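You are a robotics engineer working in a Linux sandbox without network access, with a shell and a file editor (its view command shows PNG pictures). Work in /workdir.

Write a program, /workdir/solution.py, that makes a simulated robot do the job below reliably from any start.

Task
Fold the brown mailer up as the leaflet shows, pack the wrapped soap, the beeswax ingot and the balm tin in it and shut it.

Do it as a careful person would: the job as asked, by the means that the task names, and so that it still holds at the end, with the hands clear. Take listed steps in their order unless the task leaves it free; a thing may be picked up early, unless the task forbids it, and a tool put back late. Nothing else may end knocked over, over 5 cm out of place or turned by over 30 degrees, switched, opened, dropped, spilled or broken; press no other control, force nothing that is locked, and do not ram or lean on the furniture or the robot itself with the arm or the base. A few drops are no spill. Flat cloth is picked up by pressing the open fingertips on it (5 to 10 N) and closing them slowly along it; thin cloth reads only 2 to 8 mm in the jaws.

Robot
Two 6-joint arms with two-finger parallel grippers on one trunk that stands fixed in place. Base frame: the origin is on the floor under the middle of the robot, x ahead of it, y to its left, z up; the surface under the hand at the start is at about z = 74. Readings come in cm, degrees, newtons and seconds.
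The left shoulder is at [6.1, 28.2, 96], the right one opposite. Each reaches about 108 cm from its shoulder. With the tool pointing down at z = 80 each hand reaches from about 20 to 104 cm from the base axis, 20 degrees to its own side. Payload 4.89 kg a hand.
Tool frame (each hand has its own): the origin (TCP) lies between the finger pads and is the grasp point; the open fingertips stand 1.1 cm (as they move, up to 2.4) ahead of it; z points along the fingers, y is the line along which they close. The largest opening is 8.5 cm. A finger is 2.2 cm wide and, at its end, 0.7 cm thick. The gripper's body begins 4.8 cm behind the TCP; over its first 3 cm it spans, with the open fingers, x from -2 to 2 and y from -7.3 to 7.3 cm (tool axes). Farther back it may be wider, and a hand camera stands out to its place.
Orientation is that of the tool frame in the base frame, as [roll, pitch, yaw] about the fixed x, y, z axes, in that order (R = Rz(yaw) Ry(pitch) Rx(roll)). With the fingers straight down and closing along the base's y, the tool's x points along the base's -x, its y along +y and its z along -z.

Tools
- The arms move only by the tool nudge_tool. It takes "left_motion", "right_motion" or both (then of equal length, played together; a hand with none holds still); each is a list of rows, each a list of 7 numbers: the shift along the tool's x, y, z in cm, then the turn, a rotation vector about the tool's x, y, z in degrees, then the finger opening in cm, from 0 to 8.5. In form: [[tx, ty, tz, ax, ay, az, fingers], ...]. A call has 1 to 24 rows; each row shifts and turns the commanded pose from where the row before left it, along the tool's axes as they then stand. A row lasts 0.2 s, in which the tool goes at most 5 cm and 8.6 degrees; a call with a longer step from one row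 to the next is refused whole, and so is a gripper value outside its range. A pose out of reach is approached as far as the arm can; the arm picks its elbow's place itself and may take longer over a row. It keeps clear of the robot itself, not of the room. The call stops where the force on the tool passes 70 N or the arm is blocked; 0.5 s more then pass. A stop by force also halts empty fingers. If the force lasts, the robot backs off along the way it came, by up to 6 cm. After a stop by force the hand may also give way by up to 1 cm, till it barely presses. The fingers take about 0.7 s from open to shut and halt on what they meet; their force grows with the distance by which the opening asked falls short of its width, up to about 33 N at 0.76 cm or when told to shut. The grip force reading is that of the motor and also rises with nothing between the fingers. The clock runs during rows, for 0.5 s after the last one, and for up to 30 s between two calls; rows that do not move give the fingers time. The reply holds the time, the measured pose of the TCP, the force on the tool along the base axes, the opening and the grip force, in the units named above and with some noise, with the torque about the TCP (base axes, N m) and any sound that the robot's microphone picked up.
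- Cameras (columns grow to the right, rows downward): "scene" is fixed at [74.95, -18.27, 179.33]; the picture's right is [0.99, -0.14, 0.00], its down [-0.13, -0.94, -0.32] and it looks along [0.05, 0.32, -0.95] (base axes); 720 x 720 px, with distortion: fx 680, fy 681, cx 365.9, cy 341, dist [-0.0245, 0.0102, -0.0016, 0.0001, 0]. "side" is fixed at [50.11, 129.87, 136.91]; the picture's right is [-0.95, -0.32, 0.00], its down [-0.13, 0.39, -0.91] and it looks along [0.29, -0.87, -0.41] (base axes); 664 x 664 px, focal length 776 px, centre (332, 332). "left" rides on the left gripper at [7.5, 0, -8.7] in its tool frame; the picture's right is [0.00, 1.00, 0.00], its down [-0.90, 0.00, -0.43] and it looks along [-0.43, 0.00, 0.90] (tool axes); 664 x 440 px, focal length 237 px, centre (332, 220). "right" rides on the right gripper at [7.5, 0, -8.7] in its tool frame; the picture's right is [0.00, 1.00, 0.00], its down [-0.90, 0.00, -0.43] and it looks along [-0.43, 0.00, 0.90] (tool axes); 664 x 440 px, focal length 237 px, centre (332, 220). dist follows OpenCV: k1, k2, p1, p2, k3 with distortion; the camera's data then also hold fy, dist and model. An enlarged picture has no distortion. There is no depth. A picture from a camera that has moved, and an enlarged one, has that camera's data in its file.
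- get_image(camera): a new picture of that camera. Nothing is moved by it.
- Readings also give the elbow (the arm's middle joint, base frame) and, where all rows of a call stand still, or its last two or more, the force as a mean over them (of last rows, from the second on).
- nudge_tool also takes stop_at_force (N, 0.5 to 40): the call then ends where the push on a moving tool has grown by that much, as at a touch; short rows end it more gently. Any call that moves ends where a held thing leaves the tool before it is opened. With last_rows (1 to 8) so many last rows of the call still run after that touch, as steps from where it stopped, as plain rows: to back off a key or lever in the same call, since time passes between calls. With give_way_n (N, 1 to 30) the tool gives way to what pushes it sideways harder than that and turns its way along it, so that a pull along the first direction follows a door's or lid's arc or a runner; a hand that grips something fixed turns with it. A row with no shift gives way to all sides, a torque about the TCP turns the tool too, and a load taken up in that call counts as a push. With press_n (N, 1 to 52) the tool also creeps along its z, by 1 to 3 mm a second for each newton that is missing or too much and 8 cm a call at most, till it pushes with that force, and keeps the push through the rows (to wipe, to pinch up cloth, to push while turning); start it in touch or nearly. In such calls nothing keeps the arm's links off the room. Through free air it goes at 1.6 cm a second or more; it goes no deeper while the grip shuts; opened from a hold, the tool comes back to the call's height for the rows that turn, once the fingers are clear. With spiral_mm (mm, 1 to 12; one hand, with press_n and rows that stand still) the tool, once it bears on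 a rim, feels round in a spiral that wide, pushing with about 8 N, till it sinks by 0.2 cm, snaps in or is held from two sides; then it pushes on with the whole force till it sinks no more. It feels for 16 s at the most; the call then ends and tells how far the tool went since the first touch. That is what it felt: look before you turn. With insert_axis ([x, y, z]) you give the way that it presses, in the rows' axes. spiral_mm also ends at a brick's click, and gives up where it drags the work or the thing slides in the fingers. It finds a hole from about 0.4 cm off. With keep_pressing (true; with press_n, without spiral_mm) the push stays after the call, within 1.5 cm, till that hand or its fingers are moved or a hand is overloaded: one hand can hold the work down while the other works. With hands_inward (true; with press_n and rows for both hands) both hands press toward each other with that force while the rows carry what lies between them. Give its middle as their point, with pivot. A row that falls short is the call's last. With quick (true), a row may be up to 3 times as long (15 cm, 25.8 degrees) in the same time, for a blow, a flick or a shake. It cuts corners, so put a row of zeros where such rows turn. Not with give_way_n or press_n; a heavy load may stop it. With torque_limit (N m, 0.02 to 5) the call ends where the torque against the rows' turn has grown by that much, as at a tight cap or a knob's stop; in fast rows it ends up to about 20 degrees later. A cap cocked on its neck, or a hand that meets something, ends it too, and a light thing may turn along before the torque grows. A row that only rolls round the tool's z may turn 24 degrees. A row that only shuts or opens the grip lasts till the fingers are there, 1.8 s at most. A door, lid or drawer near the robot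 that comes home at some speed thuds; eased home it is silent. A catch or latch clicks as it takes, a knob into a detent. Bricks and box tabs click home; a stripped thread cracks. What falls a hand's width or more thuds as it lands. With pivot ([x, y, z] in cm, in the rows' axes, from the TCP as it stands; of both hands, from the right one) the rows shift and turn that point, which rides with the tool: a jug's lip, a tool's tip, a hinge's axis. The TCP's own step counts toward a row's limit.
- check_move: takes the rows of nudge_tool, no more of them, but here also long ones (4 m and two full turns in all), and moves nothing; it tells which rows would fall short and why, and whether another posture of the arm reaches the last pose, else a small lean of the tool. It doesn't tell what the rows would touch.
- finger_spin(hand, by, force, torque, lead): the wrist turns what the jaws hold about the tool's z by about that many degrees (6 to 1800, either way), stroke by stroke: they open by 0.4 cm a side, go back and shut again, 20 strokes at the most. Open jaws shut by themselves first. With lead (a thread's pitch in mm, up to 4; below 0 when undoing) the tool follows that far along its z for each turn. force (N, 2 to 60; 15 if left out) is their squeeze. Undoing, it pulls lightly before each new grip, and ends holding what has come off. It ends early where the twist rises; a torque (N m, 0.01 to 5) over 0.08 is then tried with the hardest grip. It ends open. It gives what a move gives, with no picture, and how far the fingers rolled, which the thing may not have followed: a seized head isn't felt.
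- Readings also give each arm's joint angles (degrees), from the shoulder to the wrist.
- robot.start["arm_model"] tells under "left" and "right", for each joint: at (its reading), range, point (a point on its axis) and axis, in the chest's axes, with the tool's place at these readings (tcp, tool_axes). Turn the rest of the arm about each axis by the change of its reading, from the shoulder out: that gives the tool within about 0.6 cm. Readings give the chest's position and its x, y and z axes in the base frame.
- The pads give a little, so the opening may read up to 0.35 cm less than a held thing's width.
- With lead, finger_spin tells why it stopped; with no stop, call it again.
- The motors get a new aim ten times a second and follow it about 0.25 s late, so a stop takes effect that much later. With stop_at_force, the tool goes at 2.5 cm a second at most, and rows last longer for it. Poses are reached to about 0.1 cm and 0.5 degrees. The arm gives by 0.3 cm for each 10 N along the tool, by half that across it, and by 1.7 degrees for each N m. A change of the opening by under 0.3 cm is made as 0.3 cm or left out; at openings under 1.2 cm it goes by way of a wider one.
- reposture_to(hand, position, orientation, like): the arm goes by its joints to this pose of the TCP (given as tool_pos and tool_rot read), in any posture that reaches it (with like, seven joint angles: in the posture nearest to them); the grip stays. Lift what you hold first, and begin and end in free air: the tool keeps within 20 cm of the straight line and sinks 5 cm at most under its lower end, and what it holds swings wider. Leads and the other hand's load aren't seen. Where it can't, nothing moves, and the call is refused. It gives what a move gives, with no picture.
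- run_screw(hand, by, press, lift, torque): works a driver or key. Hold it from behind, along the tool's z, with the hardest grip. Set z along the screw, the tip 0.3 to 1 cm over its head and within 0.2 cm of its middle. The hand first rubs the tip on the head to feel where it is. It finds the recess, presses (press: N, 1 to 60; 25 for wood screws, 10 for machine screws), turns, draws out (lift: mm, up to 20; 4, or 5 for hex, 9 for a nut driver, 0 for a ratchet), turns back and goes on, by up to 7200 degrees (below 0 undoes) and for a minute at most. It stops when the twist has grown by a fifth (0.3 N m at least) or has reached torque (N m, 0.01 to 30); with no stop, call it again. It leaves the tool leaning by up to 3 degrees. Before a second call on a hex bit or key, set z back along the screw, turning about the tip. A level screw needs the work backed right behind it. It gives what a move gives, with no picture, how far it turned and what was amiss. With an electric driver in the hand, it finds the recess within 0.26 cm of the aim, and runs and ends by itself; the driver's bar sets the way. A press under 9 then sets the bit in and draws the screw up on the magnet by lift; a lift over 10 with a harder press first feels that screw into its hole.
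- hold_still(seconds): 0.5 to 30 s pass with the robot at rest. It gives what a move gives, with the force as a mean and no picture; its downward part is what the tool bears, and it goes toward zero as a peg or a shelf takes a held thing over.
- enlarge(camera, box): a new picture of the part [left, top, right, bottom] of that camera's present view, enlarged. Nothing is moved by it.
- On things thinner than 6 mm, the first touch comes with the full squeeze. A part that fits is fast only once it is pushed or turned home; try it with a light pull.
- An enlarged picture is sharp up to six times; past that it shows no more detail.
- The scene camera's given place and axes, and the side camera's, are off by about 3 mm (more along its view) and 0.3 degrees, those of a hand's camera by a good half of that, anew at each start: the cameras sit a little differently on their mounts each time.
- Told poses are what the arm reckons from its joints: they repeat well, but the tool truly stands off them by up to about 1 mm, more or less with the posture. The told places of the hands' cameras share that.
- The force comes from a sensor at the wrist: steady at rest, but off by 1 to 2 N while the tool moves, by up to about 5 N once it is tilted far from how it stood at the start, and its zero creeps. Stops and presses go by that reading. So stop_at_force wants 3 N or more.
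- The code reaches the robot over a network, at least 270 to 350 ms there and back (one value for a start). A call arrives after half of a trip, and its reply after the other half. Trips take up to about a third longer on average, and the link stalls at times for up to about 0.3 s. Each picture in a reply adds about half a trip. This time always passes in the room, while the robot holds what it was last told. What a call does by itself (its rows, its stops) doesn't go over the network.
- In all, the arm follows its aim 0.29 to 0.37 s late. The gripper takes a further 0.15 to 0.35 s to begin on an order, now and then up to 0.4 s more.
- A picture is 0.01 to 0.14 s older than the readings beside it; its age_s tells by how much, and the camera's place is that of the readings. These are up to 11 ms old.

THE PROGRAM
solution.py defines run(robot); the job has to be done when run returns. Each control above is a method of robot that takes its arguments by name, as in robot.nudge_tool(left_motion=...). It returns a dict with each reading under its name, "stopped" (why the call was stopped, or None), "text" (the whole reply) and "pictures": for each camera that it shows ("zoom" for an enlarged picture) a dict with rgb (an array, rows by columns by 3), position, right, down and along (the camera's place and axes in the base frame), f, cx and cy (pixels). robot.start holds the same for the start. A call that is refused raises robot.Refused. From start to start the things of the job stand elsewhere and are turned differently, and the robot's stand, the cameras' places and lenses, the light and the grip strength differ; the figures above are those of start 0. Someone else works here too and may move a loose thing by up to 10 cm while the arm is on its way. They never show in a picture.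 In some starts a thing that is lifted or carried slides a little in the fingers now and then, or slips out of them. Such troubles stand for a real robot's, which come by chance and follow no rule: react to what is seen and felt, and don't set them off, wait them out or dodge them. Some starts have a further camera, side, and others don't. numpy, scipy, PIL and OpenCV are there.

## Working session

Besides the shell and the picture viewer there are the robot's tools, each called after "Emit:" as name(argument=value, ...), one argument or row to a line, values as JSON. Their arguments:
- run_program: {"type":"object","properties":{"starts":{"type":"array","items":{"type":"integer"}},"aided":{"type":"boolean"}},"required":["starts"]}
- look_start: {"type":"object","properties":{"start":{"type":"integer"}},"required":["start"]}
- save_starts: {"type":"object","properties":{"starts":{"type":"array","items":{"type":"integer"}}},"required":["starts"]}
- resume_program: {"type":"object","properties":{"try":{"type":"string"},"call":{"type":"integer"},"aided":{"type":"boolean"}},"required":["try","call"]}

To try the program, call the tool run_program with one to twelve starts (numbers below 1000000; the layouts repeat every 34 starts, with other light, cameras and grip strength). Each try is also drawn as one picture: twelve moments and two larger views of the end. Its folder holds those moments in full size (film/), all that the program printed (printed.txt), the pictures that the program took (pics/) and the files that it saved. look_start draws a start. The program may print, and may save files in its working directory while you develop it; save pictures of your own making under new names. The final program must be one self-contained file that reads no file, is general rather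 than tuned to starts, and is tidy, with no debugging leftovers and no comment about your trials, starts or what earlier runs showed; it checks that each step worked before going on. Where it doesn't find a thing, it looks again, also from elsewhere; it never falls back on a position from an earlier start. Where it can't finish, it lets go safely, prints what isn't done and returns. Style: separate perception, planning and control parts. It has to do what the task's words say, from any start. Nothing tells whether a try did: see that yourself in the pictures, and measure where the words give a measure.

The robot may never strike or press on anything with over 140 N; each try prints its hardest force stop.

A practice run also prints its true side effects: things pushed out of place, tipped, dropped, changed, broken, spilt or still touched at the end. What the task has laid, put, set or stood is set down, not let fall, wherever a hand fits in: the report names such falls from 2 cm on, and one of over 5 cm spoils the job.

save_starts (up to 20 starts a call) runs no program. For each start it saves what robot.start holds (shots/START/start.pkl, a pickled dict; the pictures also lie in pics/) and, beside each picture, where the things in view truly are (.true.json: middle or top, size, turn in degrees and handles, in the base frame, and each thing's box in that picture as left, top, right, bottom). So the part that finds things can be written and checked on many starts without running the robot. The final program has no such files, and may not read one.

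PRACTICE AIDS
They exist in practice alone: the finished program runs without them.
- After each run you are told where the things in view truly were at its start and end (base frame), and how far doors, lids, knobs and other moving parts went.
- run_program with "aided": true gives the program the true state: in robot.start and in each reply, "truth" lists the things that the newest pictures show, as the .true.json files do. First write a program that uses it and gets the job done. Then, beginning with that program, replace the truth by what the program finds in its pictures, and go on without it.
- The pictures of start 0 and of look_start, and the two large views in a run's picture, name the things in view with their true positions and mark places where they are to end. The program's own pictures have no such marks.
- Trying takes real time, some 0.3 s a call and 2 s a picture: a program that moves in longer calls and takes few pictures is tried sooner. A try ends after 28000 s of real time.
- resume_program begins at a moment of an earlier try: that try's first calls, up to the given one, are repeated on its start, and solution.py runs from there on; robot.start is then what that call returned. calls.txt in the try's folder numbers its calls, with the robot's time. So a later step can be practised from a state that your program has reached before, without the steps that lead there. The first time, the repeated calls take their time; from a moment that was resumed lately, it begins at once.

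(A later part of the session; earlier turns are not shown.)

Emit:
run_program(
  starts=[212,213,214,215,216,217,218,219,220,221,222,223],
  aided=true,
)

```text
start 212: the program ran to its end; ended at 857 s after 356 calls; force stops 0; side effects: none; picture: runs/061_start212/film.png
truly, at the start (base frame, cm): brown mailer middle [76.7, 17.2, 74.1], turned -127.0 degrees; wrapped soap middle [74.6, -11.1, 75.8], turned 46.0 degrees; brown mailer inside top [77.0, 16.9, 74.3], turned -127.0 degrees; beeswax ingot middle [80.5, -16.8, 75.7], turned 46.0 degrees; balm tin middle [86.5, -22.5, 75.7], turned 46.0 degrees; brown mailer front wall middle [68.9, 23.0, 74.1], turned to 0.0 degrees (shut 90.0, open 0.0); order board middle [80.5, -16.8, 74.4], turned 46.0 degrees; brown mailer right front ear middle [61.2, 12.7, 74.1], turned to -0.0 degrees (shut 90.0, open 0.0); brown mailer right inner wall middle [64.0, 0.2, 74.1], turned to 0.0 degrees (shut 90.0, open 0.0); brown mailer left front ear middle [76.7, 33.3, 74.1], turned to -0.0 degrees (shut 90.0, open 0.0); brown mailer right outer wall middle [68.4, 6.2, 74.1], turned to 0.0 degrees (shut 90.0, open 0.0); brown mailer right wall top middle [66.2, 3.2, 74.1], turned to 0.0 degrees (shut 90.0, open 0.0); brown mailer left outer wall middle [85.0, 28.1, 74.1], turned to 0.0 degrees (shut 90.0, open 0.0); brown mailer right back ear middle [76.7, 1.1, 74.1], turned to 0.0 degrees (shut 90.0, open 0.0); brown mailer back wall middle [84.6, 11.3, 74.1], turned to -0.0 degrees (shut 90.0, open 0.0); brown mailer left wall top middle [87.2, 31.1, 74.1], turned to 0.0 degrees (shut 90.0, open 0.0)
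truly, at the end (base frame, cm): brown mailer middle [69.4, 22.1, 74.1], turned -90.0 degrees; wrapped soap middle [69.7, 28.0, 75.2], turned 1.0 degrees; brown mailer inside top [69.8, 22.1, 74.3], turned -90.0 degrees; beeswax ingot middle [69.6, 15.6, 75.1], turned -5.0 degrees; balm tin middle [70.9, 21.4, 75.1], turned 53.0 degrees; brown mailer left wall top middle [69.4, 32.1, 80.9], turned to 92.5 degrees (shut 90.0, open 0.0); brown mailer left front ear middle [65.8, 32.1, 77.5], turned to 89.6 degrees (shut 90.0, open 0.0); brown mailer right wall top middle [69.4, 12.1, 81.0], turned to 87.8 degrees (shut 90.0, open 0.0); brown mailer right front ear middle [65.8, 12.1, 77.5], turned to 89.6 degrees (shut 90.0, open 0.0); brown mailer left outer wall middle [69.4, 32.4, 77.6], turned to 89.6 degrees (shut 90.0, open 0.0); brown mailer right outer wall middle [69.4, 11.7, 77.6], turned to 89.6 degrees (shut 90.0, open 0.0); brown mailer left inner wall middle [69.4, 31.7, 77.6], turned to 86.8 degrees (shut 90.0, open 0.0); brown mailer left lid wing middle [69.4, 31.3, 78.2], turned to 89.6 degrees (shut 90.0, open 0.0); brown mailer right inner wall middle [69.4, 12.4, 77.6], turned to 91.6 degrees (shut 90.0, open 0.0); brown mailer right lid wing middle [69.4, 12.8, 78.2], turned to 89.1 degrees (shut 90.0, open 0.0); brown mailer left back ear middle [72.8, 32.1, 77.4], turned to 89.6 degrees (shut 90.0, open 0.0)
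truly, parts that move: brown mailer front wall turns from 90 (shut) to 0 (open) degrees: 0 at the start, -2.1 to 138.1 on the way, 89.3 at the end; brown mailer right front ear turns from 90 (shut) to 0 (open) degrees: -0 at the start, -6.5 to 143.4 on the way, 89.6 at the end; brown mailer right inner wall turns from 90 (shut) to 0 (open) degrees: 0 at the start, 0 to 111.3 on the way, 91.6 at the end; brown mailer left front ear turns from 90 (shut) to 0 (open) degrees: -0 at the start, -6.5 to 155.3 on the way, 89.6 at the end; brown mailer right outer wall turns from 90 (shut) to 0 (open) degrees: 0 at the start, 0 to 94.8 on the way, 89.6 at the end; brown mailer right wall top turns from 90 (shut) to 0 (open) degrees: 0 at the start, -0.9 to 92.2 on the way, 87.8 at the end; brown mailer left outer wall turns from 90 (shut) to 0 (open) degrees: 0 at the start, 0 to 90.4 on the way, 89.6 at the end; brown mailer right back ear turns from 90 (shut) to 0 (open) degrees: 0 at the start, -7 to 140.7 on the way, 89.6 at the end
Setback: the balm tin is no longer where it was seen
The mailer is folded, packed and shut.

start 213: the program ran to its end; ended at 851 s after 349 calls; force stops 0; side effects: none; picture: runs/061_start213/film.png
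truly, at the start (base frame, cm): brown mailer middle [71.5, 24.1, 74.1], turned -70.0 degrees; wrapped soap middle [79.5, -29.2, 75.8], turned -159.0 degrees; brown mailer inside top [71.9, 24.3, 74.3], turned -70.0 degrees; beeswax ingot middle [76.5, -21.6, 75.7], turned -159.0 degrees; balm tin middle [73.5, -14.0, 75.7], turned -159.0 degrees; brown mailer left outer wall middle [66.9, 37.1, 74.1], turned to 0.0 degrees (shut 90.0, open 0.0); brown mailer left wall top middle [65.7, 40.6, 74.1], turned to 0.0 degrees (shut 90.0, open 0.0); brown mailer left inner wall middle [64.4, 44.1, 74.1], turned to 0.0 degrees (shut 90.0, open 0.0); brown mailer left front ear middle [58.1, 33.0, 74.1], turned to -0.0 degrees (shut 90.0, open 0.0); brown mailer left back ear middle [76.3, 39.5, 74.1], turned to 0.0 degrees (shut 90.0, open 0.0); brown mailer front wall middle [62.3, 20.9, 74.1], turned to 0.0 degrees (shut 90.0, open 0.0); brown mailer back wall middle [80.8, 27.4, 74.1], turned to -0.0 degrees (shut 90.0, open 0.0); brown mailer left lid wing middle [86.0, 41.7, 74.1], turned to 0.0 degrees (shut 90.0, open 0.0); order board middle [76.5, -21.6, 74.4], turned -159.0 degrees; brown mailer lid middle [89.8, 30.6, 74.1], turned to -0.0 degrees (shut 90.0, open 0.0); brown mailer right outer wall middle [76.1, 11.2, 74.1], turned to 0.0 degrees (shut 90.0, open 0.0)
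truly, at the end (base frame, cm): brown mailer middle [69.3, 22.5, 74.1], turned -91.0 degrees; wrapped soap middle [69.7, 28.5, 75.2], turned 180.0 degrees; brown mailer inside top [69.7, 22.5, 74.3], turned -91.0 degrees; beeswax ingot middle [69.5, 16.2, 75.1], turned 177.0 degrees; balm tin middle [70.7, 21.9, 75.1], turned -159.0 degrees; brown mailer left wall top middle [69.5, 32.6, 80.9], turned to 92.3 degrees (shut 90.0, open 0.0); brown mailer left front ear middle [66.0, 32.6, 77.5], turned to 89.6 degrees (shut 90.0, open 0.0); brown mailer right wall top middle [69.1, 12.5, 81.0], turned to 89.5 degrees (shut 90.0, open 0.0); brown mailer right front ear middle [65.5, 12.6, 77.5], turned to 89.6 degrees (shut 90.0, open 0.0); brown mailer left outer wall middle [69.6, 32.9, 77.6], turned to 89.6 degrees (shut 90.0, open 0.0); brown mailer left inner wall middle [69.5, 32.2, 77.6], turned to 87.1 degrees (shut 90.0, open 0.0); brown mailer right outer wall middle [69.1, 12.2, 77.6], turned to 89.6 degrees (shut 90.0, open 0.0); brown mailer left lid wing middle [69.6, 31.8, 78.2], turned to 89.1 degrees (shut 90.0, open 0.0); brown mailer right inner wall middle [69.1, 12.9, 77.6], turned to 89.8 degrees (shut 90.0, open 0.0); brown mailer right lid wing middle [69.2, 13.3, 78.2], turned to 89.1 degrees (shut 90.0, open 0.0); brown mailer left back ear middle [73.0, 32.5, 77.4], turned to 89.6 degrees (shut 90.0, open 0.0)
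truly, parts that move: brown mailer left outer wall turns from 90 (shut) to 0 (open) degrees: 0 at the start, 0 to 90.4 on the way, 89.6 at the end; brown mailer left wall top turns from 90 (shut) to 0 (open) degrees: 0 at the start, 0 to 99.2 on the way, 92.3 at the end; brown mailer left inner wall turns from 90 (shut) to 0 (open) degrees: 0 at the start, 0 to 108.3 on the way, 87.1 at the end; brown mailer left front ear turns from 90 (shut) to 0 (open) degrees: -0 at the start, -9.9 to 157.6 on the way, 89.6 at the end; brown mailer left back ear turns from 90 (shut) to 0 (open) degrees: 0 at the start, -1.2 to 153.3 on the way, 89.6 at the end; brown mailer front wall turns from 90 (shut) to 0 (open) degrees: 0 at the start, -1.6 to 139.8 on the way, 89.4 at the end; brown mailer back wall turns from 90 (shut) to 0 (open) degrees: -0 at the start, -0.7 to 138.6 on the way, 90.9 at the end; brown mailer left lid wing turns from 90 (shut) to 0 (open) degrees: 0 at the start, 0 to 151.3 on the way, 89.1 at the end
The mailer is folded, packed and shut.

start 214: the program ran to its end; ended at 918 s after 380 calls; force stops 0; side effects: none; picture: runs/061_start214/film.png
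truly, at the start (base frame, cm): brown mailer middle [77.4, 29.8, 74.1], turned -54.0 degrees; wrapped soap middle [68.8, -8.8, 75.8], turned 89.0 degrees; brown mailer inside top [77.8, 30.0, 74.3], turned -54.0 degrees; beeswax ingot middle [77.0, -9.0, 75.7], turned 89.0 degrees; balm tin middle [85.2, -9.2, 75.7], turned 89.0 degrees; brown mailer left front ear middle [62.1, 34.5, 74.1], turned to -0.0 degrees (shut 90.0, open 0.0); brown mailer left outer wall middle [69.4, 40.9, 74.1], turned to 0.0 degrees (shut 90.0, open 0.0); brown mailer front wall middle [69.5, 24.0, 74.1], turned to 0.0 degrees (shut 90.0, open 0.0); brown mailer left wall top middle [67.2, 43.9, 74.1], turned to 0.0 degrees (shut 90.0, open 0.0); order board middle [77.0, -9.0, 74.4], turned 89.0 degrees; brown mailer left inner wall middle [65.0, 46.9, 74.1], turned to 0.0 degrees (shut 90.0, open 0.0); brown mailer left back ear middle [77.7, 45.9, 74.1], turned to 0.0 degrees (shut 90.0, open 0.0); brown mailer back wall middle [85.4, 35.5, 74.1], turned to -0.0 degrees (shut 90.0, open 0.0); brown mailer right front ear middle [77.2, 13.7, 74.1], turned to -0.0 degrees (shut 90.0, open 0.0); brown mailer right outer wall middle [85.5, 18.7, 74.1], turned to 0.0 degrees (shut 90.0, open 0.0); brown mailer left lid wing middle [86.4, 50.8, 74.1], turned to 0.0 degrees (shut 90.0, open 0.0)
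truly, at the end (base frame, cm): brown mailer middle [69.5, 24.2, 74.1], turned -90.0 degrees; wrapped soap middle [69.9, 30.0, 75.2], turned 0.0 degrees; brown mailer inside top [69.9, 24.2, 74.3], turned -90.0 degrees; beeswax ingot middle [69.9, 17.8, 75.1], turned -3.0 degrees; balm tin middle [71.1, 23.5, 75.1], turned 88.0 degrees; brown mailer left wall top middle [69.5, 34.3, 80.9], turned to 92.2 degrees (shut 90.0, open 0.0); brown mailer left front ear middle [66.0, 34.3, 77.5], turned to 89.6 degrees (shut 90.0, open 0.0); brown mailer right wall top middle [69.4, 14.2, 80.9], turned to 91.3 degrees (shut 90.0, open 0.0); brown mailer right front ear middle [65.9, 14.3, 77.5], turned to 89.6 degrees (shut 90.0, open 0.0); brown mailer left outer wall middle [69.5, 34.6, 77.6], turned to 89.6 degrees (shut 90.0, open 0.0); brown mailer right outer wall middle [69.4, 13.9, 77.6], turned to 89.6 degrees (shut 90.0, open 0.0); brown mailer left inner wall middle [69.5, 33.9, 77.6], turned to 87.2 degrees (shut 90.0, open 0.0); brown mailer left lid wing middle [69.6, 33.5, 78.2], turned to 89.1 degrees (shut 90.0, open 0.0); brown mailer right inner wall middle [69.4, 14.6, 77.6], turned to 88.1 degrees (shut 90.0, open 0.0); brown mailer right lid wing middle [69.5, 15.0, 78.2], turned to 89.2 degrees (shut 90.0, open 0.0); brown mailer left back ear middle [73.0, 34.2, 77.4], turned to 89.6 degrees (shut 90.0, open 0.0)
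truly, parts that move: brown mailer left front ear turns from 90 (shut) to 0 (open) degrees: -0 at the start, -8.2 to 154.4 on the way, 89.6 at the end; brown mailer left outer wall turns from 90 (shut) to 0 (open) degrees: 0 at the start, 0 to 90.4 on the way, 89.6 at the end; brown mailer front wall turns from 90 (shut) to 0 (open) degrees: 0 at the start, -2.2 to 138.9 on the way, 89.3 at the end; brown mailer left wall top turns from 90 (shut) to 0 (open) degrees: 0 at the start, 0 to 98.5 on the way, 92.2 at the end; brown mailer left inner wall turns from 90 (shut) to 0 (open) degrees: 0 at the start, 0 to 103.8 on the way, 87.2 at the end; brown mailer left back ear turns from 90 (shut) to 0 (open) degrees: 0 at the start, -1.2 to 157.6 on the way, 89.6 at the end; brown mailer back wall turns from 90 (shut) to 0 (open) degrees: -0 at the start, -1.5 to 139.4 on the way, 91.1 at the end; brown mailer right front ear turns from 90 (shut) to 0 (open) degrees: -0 at the start, -8.2 to 143.9 on the way, 89.6 at the end
Setback: the good is not in the fingers
The mailer is folded, packed and shut.

start 215: the program ran to its end; ended at 1019 s after 438 calls; force stops 0; side effects: none; picture: runs/061_start215/film.png
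truly, at the start (base frame, cm): brown mailer middle [74.0, 28.7, 74.1], turned -44.0 degrees; wrapped soap middle [82.0, -7.4, 75.8], turned -67.0 degrees; brown mailer inside top [74.3, 29.0, 74.3], turned -44.0 degrees; beeswax ingot middle [74.5, -10.6, 75.7], turned -67.0 degrees; balm tin middle [67.0, -13.8, 75.7], turned -67.0 degrees; brown mailer left front ear middle [58.0, 30.6, 74.1], turned to -0.0 degrees (shut 90.0, open 0.0); brown mailer left outer wall middle [64.0, 38.2, 74.1], turned to 0.0 degrees (shut 90.0, open 0.0); brown mailer left wall top middle [61.3, 40.8, 74.1], turned to 0.0 degrees (shut 90.0, open 0.0); brown mailer left inner wall middle [58.7, 43.3, 74.1], turned to 0.0 degrees (shut 90.0, open 0.0); brown mailer front wall middle [67.3, 21.7, 74.1], turned to 0.0 degrees (shut 90.0, open 0.0); brown mailer left back ear middle [71.3, 44.6, 74.1], turned to 0.0 degrees (shut 90.0, open 0.0); brown mailer back wall middle [80.8, 35.9, 74.1], turned to -0.0 degrees (shut 90.0, open 0.0); order board middle [74.5, -10.6, 74.4], turned -67.0 degrees; brown mailer right front ear middle [76.7, 12.9, 74.1], turned to -0.0 degrees (shut 90.0, open 0.0); brown mailer left lid wing middle [78.9, 51.0, 74.1], turned to 0.0 degrees (shut 90.0, open 0.0); brown mailer right outer wall middle [84.0, 19.3, 74.1], turned to 0.0 degrees (shut 90.0, open 0.0)
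truly, at the end (base frame, cm): brown mailer middle [69.8, 22.9, 74.1], turned -88.0 degrees; wrapped soap middle [69.9, 28.8, 75.2], turned 3.0 degrees; brown mailer inside top [70.2, 22.9, 74.3], turned -88.0 degrees; beeswax ingot middle [70.5, 16.3, 75.1], turned 6.0 degrees; balm tin middle [71.3, 22.1, 75.1], turned -71.0 degrees; brown mailer left wall top middle [69.4, 32.9, 80.9], turned to 90.6 degrees (shut 90.0, open 0.0); brown mailer left front ear middle [65.9, 32.8, 77.5], turned to 89.6 degrees (shut 90.0, open 0.0); brown mailer left outer wall middle [69.4, 33.2, 77.6], turned to 89.6 degrees (shut 90.0, open 0.0); brown mailer right front ear middle [66.6, 12.8, 77.5], turned to 89.6 degrees (shut 90.0, open 0.0); brown mailer left inner wall middle [69.4, 32.5, 77.6], turned to 88.8 degrees (shut 90.0, open 0.0); brown mailer left lid wing middle [69.5, 32.1, 78.2], turned to 89.1 degrees (shut 90.0, open 0.0); brown mailer right wall top middle [70.2, 12.9, 80.9], turned to 91.9 degrees (shut 90.0, open 0.0); order board middle [74.5, -10.6, 74.4], turned -67.0 degrees; brown mailer right outer wall middle [70.2, 12.6, 77.6], turned to 89.6 degrees (shut 90.0, open 0.0); brown mailer left back ear middle [72.9, 33.0, 77.4], turned to 89.6 degrees (shut 90.0, open 0.0); brown mailer right inner wall middle [70.2, 13.3, 77.6], turned to 87.5 degrees (shut 90.0, open 0.0)
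truly, parts that move: brown mailer left front ear turns from 90 (shut) to 0 (open) degrees: -0 at the start, -7.4 to 157.5 on the way, 89.6 at the end; brown mailer left outer wall turns from 90 (shut) to 0 (open) degrees: 0 at the start, 0 to 90.4 on the way, 89.6 at the end; brown mailer left wall top turns from 90 (shut) to 0 (open) degrees: 0 at the start, 0 to 99.1 on the way, 90.6 at the end; brown mailer left inner wall turns from 90 (shut) to 0 (open) degrees: 0 at the start, 0 to 110 on the way, 88.8 at the end; brown mailer front wall turns from 90 (shut) to 0 (open) degrees: 0 at the start, -1.9 to 138.6 on the way, 89.3 at the end; brown mailer left back ear turns from 90 (shut) to 0 (open) degrees: 0 at the start, -1.1 to 152.9 on the way, 89.6 at the end; brown mailer back wall turns from 90 (shut) to 0 (open) degrees: -0 at the start, -1.2 to 139.2 on the way, 91 at the end; brown mailer right front ear turns from 90 (shut) to 0 (open) degrees: -0 at the start, -7.4 to 146.9 on the way, 89.6 at the end
Setback: the mailer is not where it was
Setback: the good is not in the fingers
Setback: the beeswax ingot is no longer where it was seen
The mailer is folded, packed and shut.

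start 216: the program ran to its end; ended at 857 s after 348 calls; force stops 0; side effects: none; picture: runs/061_start216/film.png
truly, at the start (base frame, cm): brown mailer middle [81.0, 28.4, 74.1], turned -167.0 degrees; wrapped soap middle [83.0, -17.8, 75.8], turned -119.0 degrees; brown mailer inside top [81.1, 28.0, 74.3], turned -167.0 degrees; beeswax ingot middle [75.8, -13.8, 75.7], turned -119.0 degrees; balm tin middle [68.7, -9.8, 75.7], turned -119.0 degrees; order board middle [75.8, -13.8, 74.4], turned -119.0 degrees; brown mailer right inner wall middle [60.3, 23.7, 74.1], turned to 0.0 degrees (shut 90.0, open 0.0); brown mailer right wall top middle [63.9, 24.5, 74.1], turned to 0.0 degrees (shut 90.0, open 0.0); brown mailer right front ear middle [66.3, 35.0, 74.1], turned to -0.0 degrees (shut 90.0, open 0.0); brown mailer right outer wall middle [67.6, 25.4, 74.1], turned to 0.0 degrees (shut 90.0, open 0.0); brown mailer right back ear middle [70.6, 16.1, 74.1], turned to 0.0 degrees (shut 90.0, open 0.0); brown mailer front wall middle [78.8, 37.9, 74.1], turned to 0.0 degrees (shut 90.0, open 0.0); brown mailer tuck flap middle [87.3, 0.4, 74.1], turned to -0.0 degrees (shut 90.0, open 0.0); brown mailer right lid wing middle [73.8, 6.8, 74.1], turned to 0.0 degrees (shut 90.0, open 0.0); brown mailer back wall middle [83.1, 18.8, 74.1], turned to -0.0 degrees (shut 90.0, open 0.0); brown mailer lid middle [85.3, 9.4, 74.1], turned to -0.0 degrees (shut 90.0, open 0.0)
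truly, at the end (base frame, cm): brown mailer middle [69.7, 24.3, 74.1], turned -91.0 degrees; wrapped soap middle [70.1, 30.4, 75.2], turned -180.0 degrees; brown mailer inside top [70.1, 24.3, 74.3], turned -91.0 degrees; beeswax ingot middle [70.2, 17.8, 75.1], turned 179.0 degrees; balm tin middle [71.2, 23.7, 75.1], turned -120.0 degrees; brown mailer left wall top middle [69.8, 34.3, 80.9], turned to 92.1 degrees (shut 90.0, open 0.0); brown mailer left front ear middle [66.3, 34.4, 77.5], turned to 89.6 degrees (shut 90.0, open 0.0); brown mailer right wall top middle [69.5, 14.3, 80.9], turned to 91.7 degrees (shut 90.0, open 0.0); brown mailer right front ear middle [65.9, 14.3, 77.5], turned to 89.6 degrees (shut 90.0, open 0.0); brown mailer left outer wall middle [69.8, 34.7, 77.6], turned to 89.6 degrees (shut 90.0, open 0.0); brown mailer right outer wall middle [69.5, 13.9, 77.6], turned to 89.6 degrees (shut 90.0, open 0.0); brown mailer left inner wall middle [69.8, 33.9, 77.6], turned to 87.3 degrees (shut 90.0, open 0.0); brown mailer left lid wing middle [69.9, 33.5, 78.2], turned to 89.5 degrees (shut 90.0, open 0.0); brown mailer right inner wall middle [69.5, 14.7, 77.6], turned to 87.7 degrees (shut 90.0, open 0.0); brown mailer right lid wing middle [69.6, 15.1, 78.2], turned to 89.1 degrees (shut 90.0, open 0.0); brown mailer right back ear middle [73.0, 14.2, 77.4], turned to 89.6 degrees (shut 90.0, open 0.0)
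truly, parts that move: brown mailer right inner wall turns from 90 (shut) to 0 (open) degrees: 0 at the start, 0 to 109.2 on the way, 87.7 at the end; brown mailer right wall top turns from 90 (shut) to 0 (open) degrees: 0 at the start, -0.8 to 98.6 on the way, 91.7 at the end; brown mailer right front ear turns from 90 (shut) to 0 (open) degrees: -0 at the start, -7.1 to 144.7 on the way, 89.6 at the end; brown mailer right outer wall turns from 90 (shut) to 0 (open) degrees: 0 at the start, 0 to 94.7 on the way, 89.6 at the end; brown mailer right back ear turns from 90 (shut) to 0 (open) degrees: 0 at the start, -6.8 to 140.6 on the way, 89.6 at the end; brown mailer front wall turns from 90 (shut) to 0 (open) degrees: 0 at the start, -2.3 to 138.4 on the way, 89.4 at the end; brown mailer tuck flap turns from 90 (shut) to 0 (open) degrees: -0 at the start, -0 to 106.7 on the way, 88.4 at the end; brown mailer right lid wing turns from 90 (shut) to 0 (open) degrees: 0 at the start, -1 to 151.4 on the way, 89.1 at the end
The mailer is folded, packed and shut.

start 217: the program ran to its end; ended at 821 s after 346 calls; force stops 0; side effects: none; picture: runs/061_start217/film.png
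truly, at the start (base frame, cm): brown mailer middle [74.6, 22.6, 74.1], turned -96.0 degrees; wrapped soap middle [86.0, -2.4, 75.8], turned -14.0 degrees; brown mailer inside top [75.0, 22.6, 74.3], turned -96.0 degrees; beeswax ingot middle [83.9, -10.3, 75.7], turned -14.0 degrees; balm tin middle [81.9, -18.3, 75.7], turned -14.0 degrees; brown mailer left front ear middle [66.4, 36.4, 74.1], turned to -0.0 degrees (shut 90.0, open 0.0); brown mailer left outer wall middle [76.1, 36.3, 74.1], turned to 0.0 degrees (shut 90.0, open 0.0); brown mailer left wall top middle [76.5, 40.0, 74.1], turned to 0.0 degrees (shut 90.0, open 0.0); order board middle [83.9, -10.3, 74.4], turned -14.0 degrees; brown mailer left inner wall middle [76.9, 43.7, 74.1], turned to 0.0 degrees (shut 90.0, open 0.0); brown mailer front wall middle [64.9, 23.7, 74.1], turned to 0.0 degrees (shut 90.0, open 0.0); brown mailer right inner wall middle [72.4, 1.6, 74.1], turned to 0.0 degrees (shut 90.0, open 0.0); brown mailer left back ear middle [85.6, 34.4, 74.1], turned to 0.0 degrees (shut 90.0, open 0.0); brown mailer right wall top middle [72.8, 5.2, 74.1], turned to 0.0 degrees (shut 90.0, open 0.0); brown mailer back wall middle [84.4, 21.6, 74.1], turned to -0.0 degrees (shut 90.0, open 0.0); brown mailer right outer wall middle [73.2, 8.9, 74.1], turned to 0.0 degrees (shut 90.0, open 0.0)
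truly, at the end (base frame, cm): brown mailer middle [69.6, 22.3, 74.1], turned -90.0 degrees; wrapped soap middle [69.8, 28.2, 75.2], turned 1.0 degrees; brown mailer inside top [70.0, 22.3, 74.3], turned -90.0 degrees; beeswax ingot middle [69.7, 15.8, 75.1], turned -8.0 degrees; balm tin middle [71.1, 21.5, 75.1], turned -14.0 degrees; brown mailer left wall top middle [69.7, 32.3, 80.9], turned to 92.5 degrees (shut 90.0, open 0.0); brown mailer left front ear middle [66.1, 32.3, 77.5], turned to 89.6 degrees (shut 90.0, open 0.0); brown mailer right wall top middle [69.6, 12.3, 81.0], turned to 88.0 degrees (shut 90.0, open 0.0); brown mailer right front ear middle [66.0, 12.3, 77.5], turned to 89.6 degrees (shut 90.0, open 0.0); brown mailer left outer wall middle [69.7, 32.6, 77.6], turned to 89.6 degrees (shut 90.0, open 0.0); brown mailer right outer wall middle [69.6, 11.9, 77.6], turned to 89.6 degrees (shut 90.0, open 0.0); brown mailer left inner wall middle [69.7, 31.9, 77.6], turned to 86.9 degrees (shut 90.0, open 0.0); brown mailer left lid wing middle [69.7, 31.5, 78.2], turned to 89.1 degrees (shut 90.0, open 0.0); brown mailer right inner wall middle [69.6, 12.6, 77.6], turned to 91.4 degrees (shut 90.0, open 0.0); brown mailer right lid wing middle [69.6, 13.0, 78.2], turned to 89.1 degrees (shut 90.0, open 0.0); brown mailer left back ear middle [73.1, 32.3, 77.4], turned to 89.6 degrees (shut 90.0, open 0.0)
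truly, parts that move: brown mailer left front ear turns from 90 (shut) to 0 (open) degrees: -0 at the start, -7.3 to 155.8 on the way, 89.6 at the end; brown mailer left outer wall turns from 90 (shut) to 0 (open) degrees: 0 at the start, 0 to 90.4 on the way, 89.6 at the end; brown mailer left wall top turns from 90 (shut) to 0 (open) degrees: 0 at the start, 0 to 99.2 on the way, 92.5 at the end; brown mailer left inner wall turns from 90 (shut) to 0 (open) degrees: 0 at the start, 0 to 109.1 on the way, 86.9 at the end; brown mailer front wall turns from 90 (shut) to 0 (open) degrees: 0 at the start, -1.5 to 138.5 on the way, 89.3 at the end; brown mailer right inner wall turns from 90 (shut) to 0 (open) degrees: 0 at the start, 0 to 111.5 on the way, 91.4 at the end; brown mailer left back ear turns from 90 (shut) to 0 (open) degrees: 0 at the start, -1.2 to 154.5 on the way, 89.6 at the end; brown mailer right wall top turns from 90 (shut) to 0 (open) degrees: 0 at the start, -0.7 to 91.9 on the way, 88 at the end
The mailer is folded, packed and shut.

start 218: the program ran to its end; ended at 852 s after 356 calls; force stops 0; side effects: none; picture: runs/061_start218/film.png
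truly, at the start (base frame, cm): brown mailer middle [78.0, 20.7, 74.1], turned -68.0 degrees; wrapped soap middle [73.8, -24.7, 75.8], turned 174.0 degrees; brown mailer inside top [78.4, 20.9, 74.3], turned -68.0 degrees; beeswax ingot middle [74.6, -16.5, 75.7], turned 174.0 degrees; balm tin middle [75.4, -8.3, 75.7], turned 174.0 degrees; order board middle [74.6, -16.5, 74.4], turned 174.0 degrees; brown mailer left front ear middle [64.2, 29.0, 74.1], turned to -0.0 degrees (shut 90.0, open 0.0); brown mailer front wall middle [68.9, 17.1, 74.1], turned to 0.0 degrees (shut 90.0, open 0.0); brown mailer left outer wall middle [72.8, 33.5, 74.1], turned to 0.0 degrees (shut 90.0, open 0.0); brown mailer left wall top middle [71.4, 36.9, 74.1], turned to 0.0 degrees (shut 90.0, open 0.0); brown mailer right front ear middle [73.9, 5.2, 74.1], turned to -0.0 degrees (shut 90.0, open 0.0); brown mailer left inner wall middle [70.0, 40.3, 74.1], turned to 0.0 degrees (shut 90.0, open 0.0); brown mailer right inner wall middle [86.0, 1.1, 74.1], turned to 0.0 degrees (shut 90.0, open 0.0); brown mailer right outer wall middle [83.2, 8.0, 74.1], turned to 0.0 degrees (shut 90.0, open 0.0); brown mailer left back ear middle [82.1, 36.3, 74.1], turned to 0.0 degrees (shut 90.0, open 0.0); brown mailer right wall top middle [84.6, 4.6, 74.1], turned to 0.0 degrees (shut 90.0, open 0.0)
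truly, at the end (base frame, cm): brown mailer middle [69.4, 22.3, 74.1], turned -91.0 degrees; wrapped soap middle [69.8, 28.2, 75.2], turned -180.0 degrees; brown mailer inside top [69.8, 22.3, 74.3], turned -91.0 degrees; beeswax ingot middle [69.4, 15.7, 75.1], turned 176.0 degrees; balm tin middle [70.9, 21.6, 75.1], turned -176.0 degrees; brown mailer left wall top middle [69.6, 32.3, 80.9], turned to 92.0 degrees (shut 90.0, open 0.0); brown mailer left front ear middle [66.1, 32.4, 77.5], turned to 89.6 degrees (shut 90.0, open 0.0); brown mailer right wall top middle [69.3, 12.3, 80.9], turned to 91.3 degrees (shut 90.0, open 0.0); brown mailer right front ear middle [65.7, 12.4, 77.5], turned to 89.6 degrees (shut 90.0, open 0.0); brown mailer left outer wall middle [69.6, 32.7, 77.6], turned to 89.6 degrees (shut 90.0, open 0.0); brown mailer right outer wall middle [69.3, 12.0, 77.6], turned to 89.6 degrees (shut 90.0, open 0.0); brown mailer left inner wall middle [69.6, 31.9, 77.6], turned to 87.4 degrees (shut 90.0, open 0.0); brown mailer left lid wing middle [69.6, 31.5, 78.2], turned to 89.6 degrees (shut 90.0, open 0.0); brown mailer right inner wall middle [69.3, 12.7, 77.6], turned to 88.1 degrees (shut 90.0, open 0.0); brown mailer right lid wing middle [69.3, 13.1, 78.2], turned to 89.1 degrees (shut 90.0, open 0.0); brown mailer left back ear middle [73.1, 32.3, 77.4], turned to 89.6 degrees (shut 90.0, open 0.0)
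truly, parts that move: brown mailer left front ear turns from 90 (shut) to 0 (open) degrees: -0 at the start, -7.5 to 157 on the way, 89.6 at the end; brown mailer front wall turns from 90 (shut) to 0 (open) degrees: 0 at the start, -1.7 to 138.6 on the way, 89.3 at the end; brown mailer left outer wall turns from 90 (shut) to 0 (open) degrees: 0 at the start, 0 to 90.4 on the way, 89.6 at the end; brown mailer left wall top turns from 90 (shut) to 0 (open) degrees: 0 at the start, 0 to 99.1 on the way, 92 at the end; brown mailer right front ear turns from 90 (shut) to 0 (open) degrees: -0 at the start, -7.5 to 144.3 on the way, 89.6 at the end; brown mailer left inner wall turns from 90 (shut) to 0 (open) degrees: 0 at the start, 0 to 109.9 on the way, 87.4 at the end; brown mailer right inner wall turns from 90 (shut) to 0 (open) degrees: 0 at the start, 0 to 110.3 on the way, 88.1 at the end; brown mailer right outer wall turns from 90 (shut) to 0 (open) degrees: 0 at the start, 0 to 94.6 on the way, 89.6 at the end
Setback: the balm tin is no longer where it was seen
The mailer is folded, packed and shut.

start 219: the program ran to its end; ended at 856 s after 370 calls; force stops 0; side effects: none; picture: runs/061_start219/film.png
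truly, at the start (base frame, cm): brown mailer middle [71.7, 27.5, 74.1], turned -73.0 degrees; wrapped soap middle [75.4, -19.5, 75.8], turned -161.0 degrees; brown mailer inside top [72.1, 27.6, 74.3], turned -73.0 degrees; beeswax ingot middle [72.6, -11.8, 75.7], turned -161.0 degrees; balm tin middle [69.9, -4.0, 75.7], turned -161.0 degrees; brown mailer left front ear middle [58.8, 37.0, 74.1], turned to -0.0 degrees (shut 90.0, open 0.0); brown mailer front wall middle [62.4, 24.7, 74.1], turned to 0.0 degrees (shut 90.0, open 0.0); brown mailer left outer wall middle [67.8, 40.6, 74.1], turned to 0.0 degrees (shut 90.0, open 0.0); brown mailer left wall top middle [66.7, 44.2, 74.1], turned to 0.0 degrees (shut 90.0, open 0.0); brown mailer left inner wall middle [65.7, 47.8, 74.1], turned to 0.0 degrees (shut 90.0, open 0.0); order board middle [72.6, -11.8, 74.4], turned -161.0 degrees; brown mailer left back ear middle [77.3, 42.6, 74.1], turned to 0.0 degrees (shut 90.0, open 0.0); brown mailer right front ear middle [66.2, 12.4, 74.1], turned to -0.0 degrees (shut 90.0, open 0.0); brown mailer back wall middle [81.1, 30.3, 74.1], turned to -0.0 degrees (shut 90.0, open 0.0); brown mailer right outer wall middle [75.7, 14.3, 74.1], turned to 0.0 degrees (shut 90.0, open 0.0); brown mailer right inner wall middle [77.8, 7.2, 74.1], turned to 0.0 degrees (shut 90.0, open 0.0)
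truly, at the end (base frame, cm): brown mailer middle [69.5, 24.3, 74.1], turned -91.0 degrees; wrapped soap middle [69.9, 30.1, 75.2], turned 180.0 degrees; brown mailer inside top [69.9, 24.3, 74.3], turned -91.0 degrees; beeswax ingot middle [69.9, 17.7, 75.1], turned 178.0 degrees; balm tin middle [71.1, 23.5, 75.1], turned -160.0 degrees; brown mailer left wall top middle [69.7, 34.3, 80.9], turned to 91.5 degrees (shut 90.0, open 0.0); brown mailer left front ear middle [66.1, 34.3, 77.5], turned to 89.6 degrees (shut 90.0, open 0.0); brown mailer right wall top middle [69.3, 14.3, 80.9], turned to 91.6 degrees (shut 90.0, open 0.0); brown mailer right front ear middle [65.8, 14.3, 77.5], turned to 89.6 degrees (shut 90.0, open 0.0); brown mailer left outer wall middle [69.7, 34.6, 77.6], turned to 89.6 degrees (shut 90.0, open 0.0); brown mailer right outer wall middle [69.3, 13.9, 77.6], turned to 89.6 degrees (shut 90.0, open 0.0); brown mailer left inner wall middle [69.7, 33.9, 77.6], turned to 87.9 degrees (shut 90.0, open 0.0); order board middle [72.6, -11.8, 74.4], turned -161.0 degrees; brown mailer left lid wing middle [69.7, 33.5, 78.2], turned to 89.1 degrees (shut 90.0, open 0.0); brown mailer right inner wall middle [69.4, 14.6, 77.6], turned to 87.8 degrees (shut 90.0, open 0.0); brown mailer right lid wing middle [69.4, 15.0, 78.2], turned to 89.1 degrees (shut 90.0, open 0.0)
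truly, parts that move: brown mailer left front ear turns from 90 (shut) to 0 (open) degrees: -0 at the start, -7.1 to 155.2 on the way, 89.6 at the end; brown mailer front wall turns from 90 (shut) to 0 (open) degrees: 0 at the start, -2 to 138.4 on the way, 89.3 at the end; brown mailer left outer wall turns from 90 (shut) to 0 (open) degrees: 0 at the start, 0 to 90.4 on the way, 89.6 at the end; brown mailer left wall top turns from 90 (shut) to 0 (open) degrees: 0 at the start, -0.1 to 98.5 on the way, 91.5 at the end; brown mailer left inner wall turns from 90 (shut) to 0 (open) degrees: 0 at the start, 0 to 106.6 on the way, 87.9 at the end; brown mailer left back ear turns from 90 (shut) to 0 (open) degrees: 0 at the start, -1.2 to 154.6 on the way, 89.6 at the end; brown mailer right front ear turns from 90 (shut) to 0 (open) degrees: -0 at the start, -7.1 to 144.6 on the way, 89.6 at the end; brown mailer back wall turns from 90 (shut) to 0 (open) degrees: -0 at the start, -1.2 to 139.5 on the way, 91 at the end
Setback: the balm tin is no longer where it was seen
The mailer is folded, packed and shut.

start 220: the program ran to its end; ended at 521 s after 220 calls; force stops 0; side effects: none; picture: runs/061_start220/film.png
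truly, at the start (base frame, cm): brown mailer middle [71.0, 32.1, 74.1], turned -101.0 degrees; wrapped soap middle [94.6, -7.0, 75.8], turned -52.0 degrees; brown mailer inside top [71.4, 32.0, 74.3], turned -101.0 degrees; beeswax ingot middle [88.1, -12.0, 75.7], turned -52.0 degrees; balm tin middle [81.6, -17.0, 75.7], turned -52.0 degrees; brown mailer front wall middle [61.4, 34.0, 74.1], turned to 0.0 degrees (shut 90.0, open 0.0); order board middle [88.1, -12.0, 74.4], turned -52.0 degrees; brown mailer right front ear middle [59.0, 21.3, 74.1], turned to -0.0 degrees (shut 90.0, open 0.0); brown mailer left front ear middle [64.0, 46.6, 74.1], turned to -0.0 degrees (shut 90.0, open 0.0); brown mailer right inner wall middle [66.9, 11.3, 74.1], turned to 0.0 degrees (shut 90.0, open 0.0); brown mailer right outer wall middle [68.4, 18.6, 74.1], turned to 0.0 degrees (shut 90.0, open 0.0); brown mailer left outer wall middle [73.6, 45.6, 74.1], turned to 0.0 degrees (shut 90.0, open 0.0); brown mailer right wall top middle [67.6, 14.9, 74.1], turned to 0.0 degrees (shut 90.0, open 0.0); brown mailer left wall top middle [74.4, 49.3, 74.1], turned to 0.0 degrees (shut 90.0, open 0.0); brown mailer left inner wall middle [75.1, 52.9, 74.1], turned to 0.0 degrees (shut 90.0, open 0.0); brown mailer back wall middle [80.6, 30.2, 74.1], turned to -0.0 degrees (shut 90.0, open 0.0)
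truly, at the end (base frame, cm): brown mailer middle [69.4, 22.0, 74.1], turned -90.0 degrees; wrapped soap middle [94.6, -7.0, 75.8], turned -52.0 degrees; brown mailer inside top [69.8, 22.0, 74.3], turned -90.0 degrees; beeswax ingot middle [88.1, -12.0, 75.7], turned -52.0 degrees; balm tin middle [81.6, -17.0, 75.7], turned -52.0 degrees; brown mailer right lid wing middle [76.0, 10.2, 87.3], turned to 0.0 degrees (shut 90.0, open 0.0); order board middle [88.1, -12.0, 74.4], turned -52.0 degrees; brown mailer left wall top middle [69.5, 32.0, 80.9], turned to 93.3 degrees (shut 90.0, open 0.0); brown mailer left lid wing middle [76.0, 33.7, 87.3], turned to 0.0 degrees (shut 90.0, open 0.0); brown mailer left front ear middle [66.0, 32.1, 77.4], turned to 89.6 degrees (shut 90.0, open 0.0); brown mailer right back ear middle [73.0, 12.0, 77.5], turned to 89.6 degrees (shut 90.0, open 0.0); brown mailer tuck flap middle [76.1, 22.0, 96.5], turned to 0.9 degrees (shut 90.0, open 0.0); brown mailer right wall top middle [69.4, 12.0, 81.0], turned to 88.7 degrees (shut 90.0, open 0.0); brown mailer left outer wall middle [69.5, 32.4, 77.6], turned to 89.6 degrees (shut 90.0, open 0.0); brown mailer lid middle [76.0, 22.0, 87.2], turned to -0.2 degrees (shut 90.0, open 0.0); brown mailer left inner wall middle [69.5, 31.7, 77.6], turned to 86.1 degrees (shut 90.0, open 0.0)
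truly, parts that move: brown mailer front wall turns from 90 (shut) to 0 (open) degrees: 0 at the start, -1.7 to 138.5 on the way, 89.9 at the end; brown mailer right front ear turns from 90 (shut) to 0 (open) degrees: -0 at the start, -7.4 to 144.9 on the way, 89.6 at the end; brown mailer left front ear turns from 90 (shut) to 0 (open) degrees: -0 at the start, -7.4 to 157.9 on the way, 89.6 at the end; brown mailer right inner wall turns from 90 (shut) to 0 (open) degrees: 0 at the start, 0 to 115.9 on the way, 90.7 at the end; brown mailer right outer wall turns from 90 (shut) to 0 (open) degrees: 0 at the start, 0 to 94.7 on the way, 89.6 at the end; brown mailer left outer wall turns from 90 (shut) to 0 (open) degrees: 0 at the start, 0 to 90.4 on the way, 89.6 at the end; brown mailer right wall top turns from 90 (shut) to 0 (open) degrees: 0 at the start, -0.7 to 89.7 on the way, 88.7 at the end; brown mailer left wall top turns from 90 (shut) to 0 (open) degrees: 0 at the start, 0 to 99.3 on the way, 93.3 at the end
Setback: a pose was out of reach
Giving up: a pose was out of reach. Not done: pack the wrapped soap; pack the beeswax ingot; pack the balm tin; fold the right wing; fold the left wing; fold the tuck flap; shut the lid
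The hands could not be drawn clear: a pose was out of reach

start 221: the program ran to its end; ended at 895 s after 363 calls; force stops 0; side effects: none; picture: runs/061_start221/film.png
truly, at the start (base frame, cm): brown mailer middle [72.5, 20.2, 74.1], turned -73.0 degrees; wrapped soap middle [77.5, -19.4, 75.8], turned 81.0 degrees; brown mailer inside top [72.9, 20.4, 74.3], turned -73.0 degrees; beeswax ingot middle [85.6, -20.8, 75.7], turned 81.0 degrees; balm tin middle [93.7, -22.1, 75.7], turned 81.0 degrees; brown mailer left outer wall middle [68.6, 33.4, 74.1], turned to 0.0 degrees (shut 90.0, open 0.0); brown mailer left wall top middle [67.5, 37.0, 74.1], turned to 0.0 degrees (shut 90.0, open 0.0); brown mailer left front ear middle [59.6, 29.8, 74.1], turned to -0.0 degrees (shut 90.0, open 0.0); brown mailer left inner wall middle [66.5, 40.5, 74.1], turned to 0.0 degrees (shut 90.0, open 0.0); brown mailer left back ear middle [78.1, 35.3, 74.1], turned to 0.0 degrees (shut 90.0, open 0.0); brown mailer front wall middle [63.2, 17.4, 74.1], turned to 0.0 degrees (shut 90.0, open 0.0); brown mailer back wall middle [81.9, 23.0, 74.1], turned to -0.0 degrees (shut 90.0, open 0.0); brown mailer left lid wing middle [87.9, 37.1, 74.1], turned to 0.0 degrees (shut 90.0, open 0.0); order board middle [85.6, -20.8, 74.4], turned 81.0 degrees; brown mailer right front ear middle [66.9, 5.1, 74.1], turned to -0.0 degrees (shut 90.0, open 0.0); brown mailer lid middle [91.2, 25.8, 74.1], turned to -0.0 degrees (shut 90.0, open 0.0)
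truly, at the end (base frame, cm): brown mailer middle [69.6, 22.2, 74.1], turned -90.0 degrees; wrapped soap middle [69.9, 28.1, 75.2], turned 2.0 degrees; brown mailer inside top [70.0, 22.2, 74.3], turned -90.0 degrees; beeswax ingot middle [69.7, 15.9, 75.1], turned -4.0 degrees; balm tin middle [71.1, 21.6, 75.1], turned 80.0 degrees; brown mailer left wall top middle [69.5, 32.2, 80.9], turned to 92.1 degrees (shut 90.0, open 0.0); brown mailer left front ear middle [66.0, 32.2, 77.5], turned to 89.6 degrees (shut 90.0, open 0.0); brown mailer right wall top middle [69.7, 12.2, 81.0], turned to 89.0 degrees (shut 90.0, open 0.0); brown mailer right front ear middle [66.1, 12.2, 77.5], turned to 89.6 degrees (shut 90.0, open 0.0); brown mailer left outer wall middle [69.5, 32.6, 77.6], turned to 89.6 degrees (shut 90.0, open 0.0); brown mailer right outer wall middle [69.7, 11.9, 77.6], turned to 89.6 degrees (shut 90.0, open 0.0); brown mailer left inner wall middle [69.5, 31.9, 77.6], turned to 87.2 degrees (shut 90.0, open 0.0); brown mailer left lid wing middle [69.6, 31.5, 78.2], turned to 89.3 degrees (shut 90.0, open 0.0); brown mailer right inner wall middle [69.7, 12.6, 77.6], turned to 90.4 degrees (shut 90.0, open 0.0); brown mailer right lid wing middle [69.7, 13.0, 78.2], turned to 89.4 degrees (shut 90.0, open 0.0); brown mailer left back ear middle [73.0, 32.3, 77.4], turned to 89.6 degrees (shut 90.0, open 0.0)
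truly, parts that move: brown mailer left outer wall turns from 90 (shut) to 0 (open) degrees: 0 at the start, 0 to 90.4 on the way, 89.6 at the end; brown mailer left wall top turns from 90 (shut) to 0 (open) degrees: 0 at the start, 0 to 99.2 on the way, 92.1 at the end; brown mailer left front ear turns from 90 (shut) to 0 (open) degrees: -0 at the start, -7.4 to 156.3 on the way, 89.6 at the end; brown mailer left inner wall turns from 90 (shut) to 0 (open) degrees: 0 at the start, 0 to 109.5 on the way, 87.2 at the end; brown mailer left back ear turns from 90 (shut) to 0 (open) degrees: 0 at the start, -1.1 to 155.4 on the way, 89.6 at the end; brown mailer front wall turns from 90 (shut) to 0 (open) degrees: 0 at the start, -2.1 to 138.6 on the way, 89.3 at the end; brown mailer back wall turns from 90 (shut) to 0 (open) degrees: -0 at the start, -1.2 to 139.2 on the way, 91.1 at the end; brown mailer left lid wing turns from 90 (shut) to 0 (open) degrees: 0 at the start, 0 to 150.9 on the way, 89.3 at the end
Setback: the good is not in the fingers
The mailer is folded, packed and shut.

start 222: the program ran to its end; ended at 816 s after 356 calls; force stops 0; side effects: none; picture: runs/061_start222/film.png
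truly, at the start (base frame, cm): brown mailer middle [73.5, 24.5, 74.1], turned -111.0 degrees; wrapped soap middle [70.7, -14.0, 75.8], turned 4.0 degrees; brown mailer inside top [73.9, 24.4, 74.3], turned -111.0 degrees; beeswax ingot middle [71.3, -22.2, 75.7], turned 4.0 degrees; balm tin middle [71.9, -30.4, 75.7], turned 4.0 degrees; brown mailer front wall middle [64.4, 28.1, 74.1], turned to 0.0 degrees (shut 90.0, open 0.0); brown mailer right front ear middle [59.8, 16.1, 74.1], turned to -0.0 degrees (shut 90.0, open 0.0); order board middle [71.3, -22.2, 74.4], turned 4.0 degrees; brown mailer right outer wall middle [68.5, 11.7, 74.1], turned to 0.0 degrees (shut 90.0, open 0.0); brown mailer right wall top middle [67.1, 8.2, 74.1], turned to 0.0 degrees (shut 90.0, open 0.0); brown mailer right inner wall middle [65.7, 4.8, 74.1], turned to 0.0 degrees (shut 90.0, open 0.0); brown mailer left front ear middle [69.2, 40.0, 74.1], turned to -0.0 degrees (shut 90.0, open 0.0); brown mailer back wall middle [82.6, 20.9, 74.1], turned to -0.0 degrees (shut 90.0, open 0.0); brown mailer right back ear middle [77.8, 9.0, 74.1], turned to 0.0 degrees (shut 90.0, open 0.0); brown mailer left outer wall middle [78.5, 37.3, 74.1], turned to 0.0 degrees (shut 90.0, open 0.0); brown mailer left wall top middle [79.9, 40.8, 74.1], turned to 0.0 degrees (shut 90.0, open 0.0)
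truly, at the end (base frame, cm): brown mailer middle [69.4, 22.6, 74.1], turned -91.0 degrees; wrapped soap middle [70.0, 28.6, 75.2], turned 0.0 degrees; brown mailer inside top [69.8, 22.6, 74.3], turned -91.0 degrees; beeswax ingot middle [69.5, 16.4, 75.1], turned -3.0 degrees; balm tin middle [70.8, 22.1, 75.1], turned 5.0 degrees; brown mailer left wall top middle [69.5, 32.6, 80.9], turned to 92.5 degrees (shut 90.0, open 0.0); brown mailer left front ear middle [66.0, 32.6, 77.5], turned to 89.6 degrees (shut 90.0, open 0.0); brown mailer right wall top middle [69.2, 12.5, 81.0], turned to 88.0 degrees (shut 90.0, open 0.0); brown mailer right front ear middle [65.7, 12.6, 77.5], turned to 89.6 degrees (shut 90.0, open 0.0); brown mailer left outer wall middle [69.5, 32.9, 77.6], turned to 89.6 degrees (shut 90.0, open 0.0); brown mailer left inner wall middle [69.5, 32.2, 77.6], turned to 86.9 degrees (shut 90.0, open 0.0); brown mailer right outer wall middle [69.2, 12.2, 77.6], turned to 89.6 degrees (shut 90.0, open 0.0); brown mailer left lid wing middle [69.6, 31.8, 78.2], turned to 89.1 degrees (shut 90.0, open 0.0); brown mailer right inner wall middle [69.2, 12.9, 77.6], turned to 91.4 degrees (shut 90.0, open 0.0); brown mailer right lid wing middle [69.3, 13.3, 78.2], turned to 89.1 degrees (shut 90.0, open 0.0); brown mailer left back ear middle [73.0, 32.5, 77.4], turned to 89.6 degrees (shut 90.0, open 0.0)
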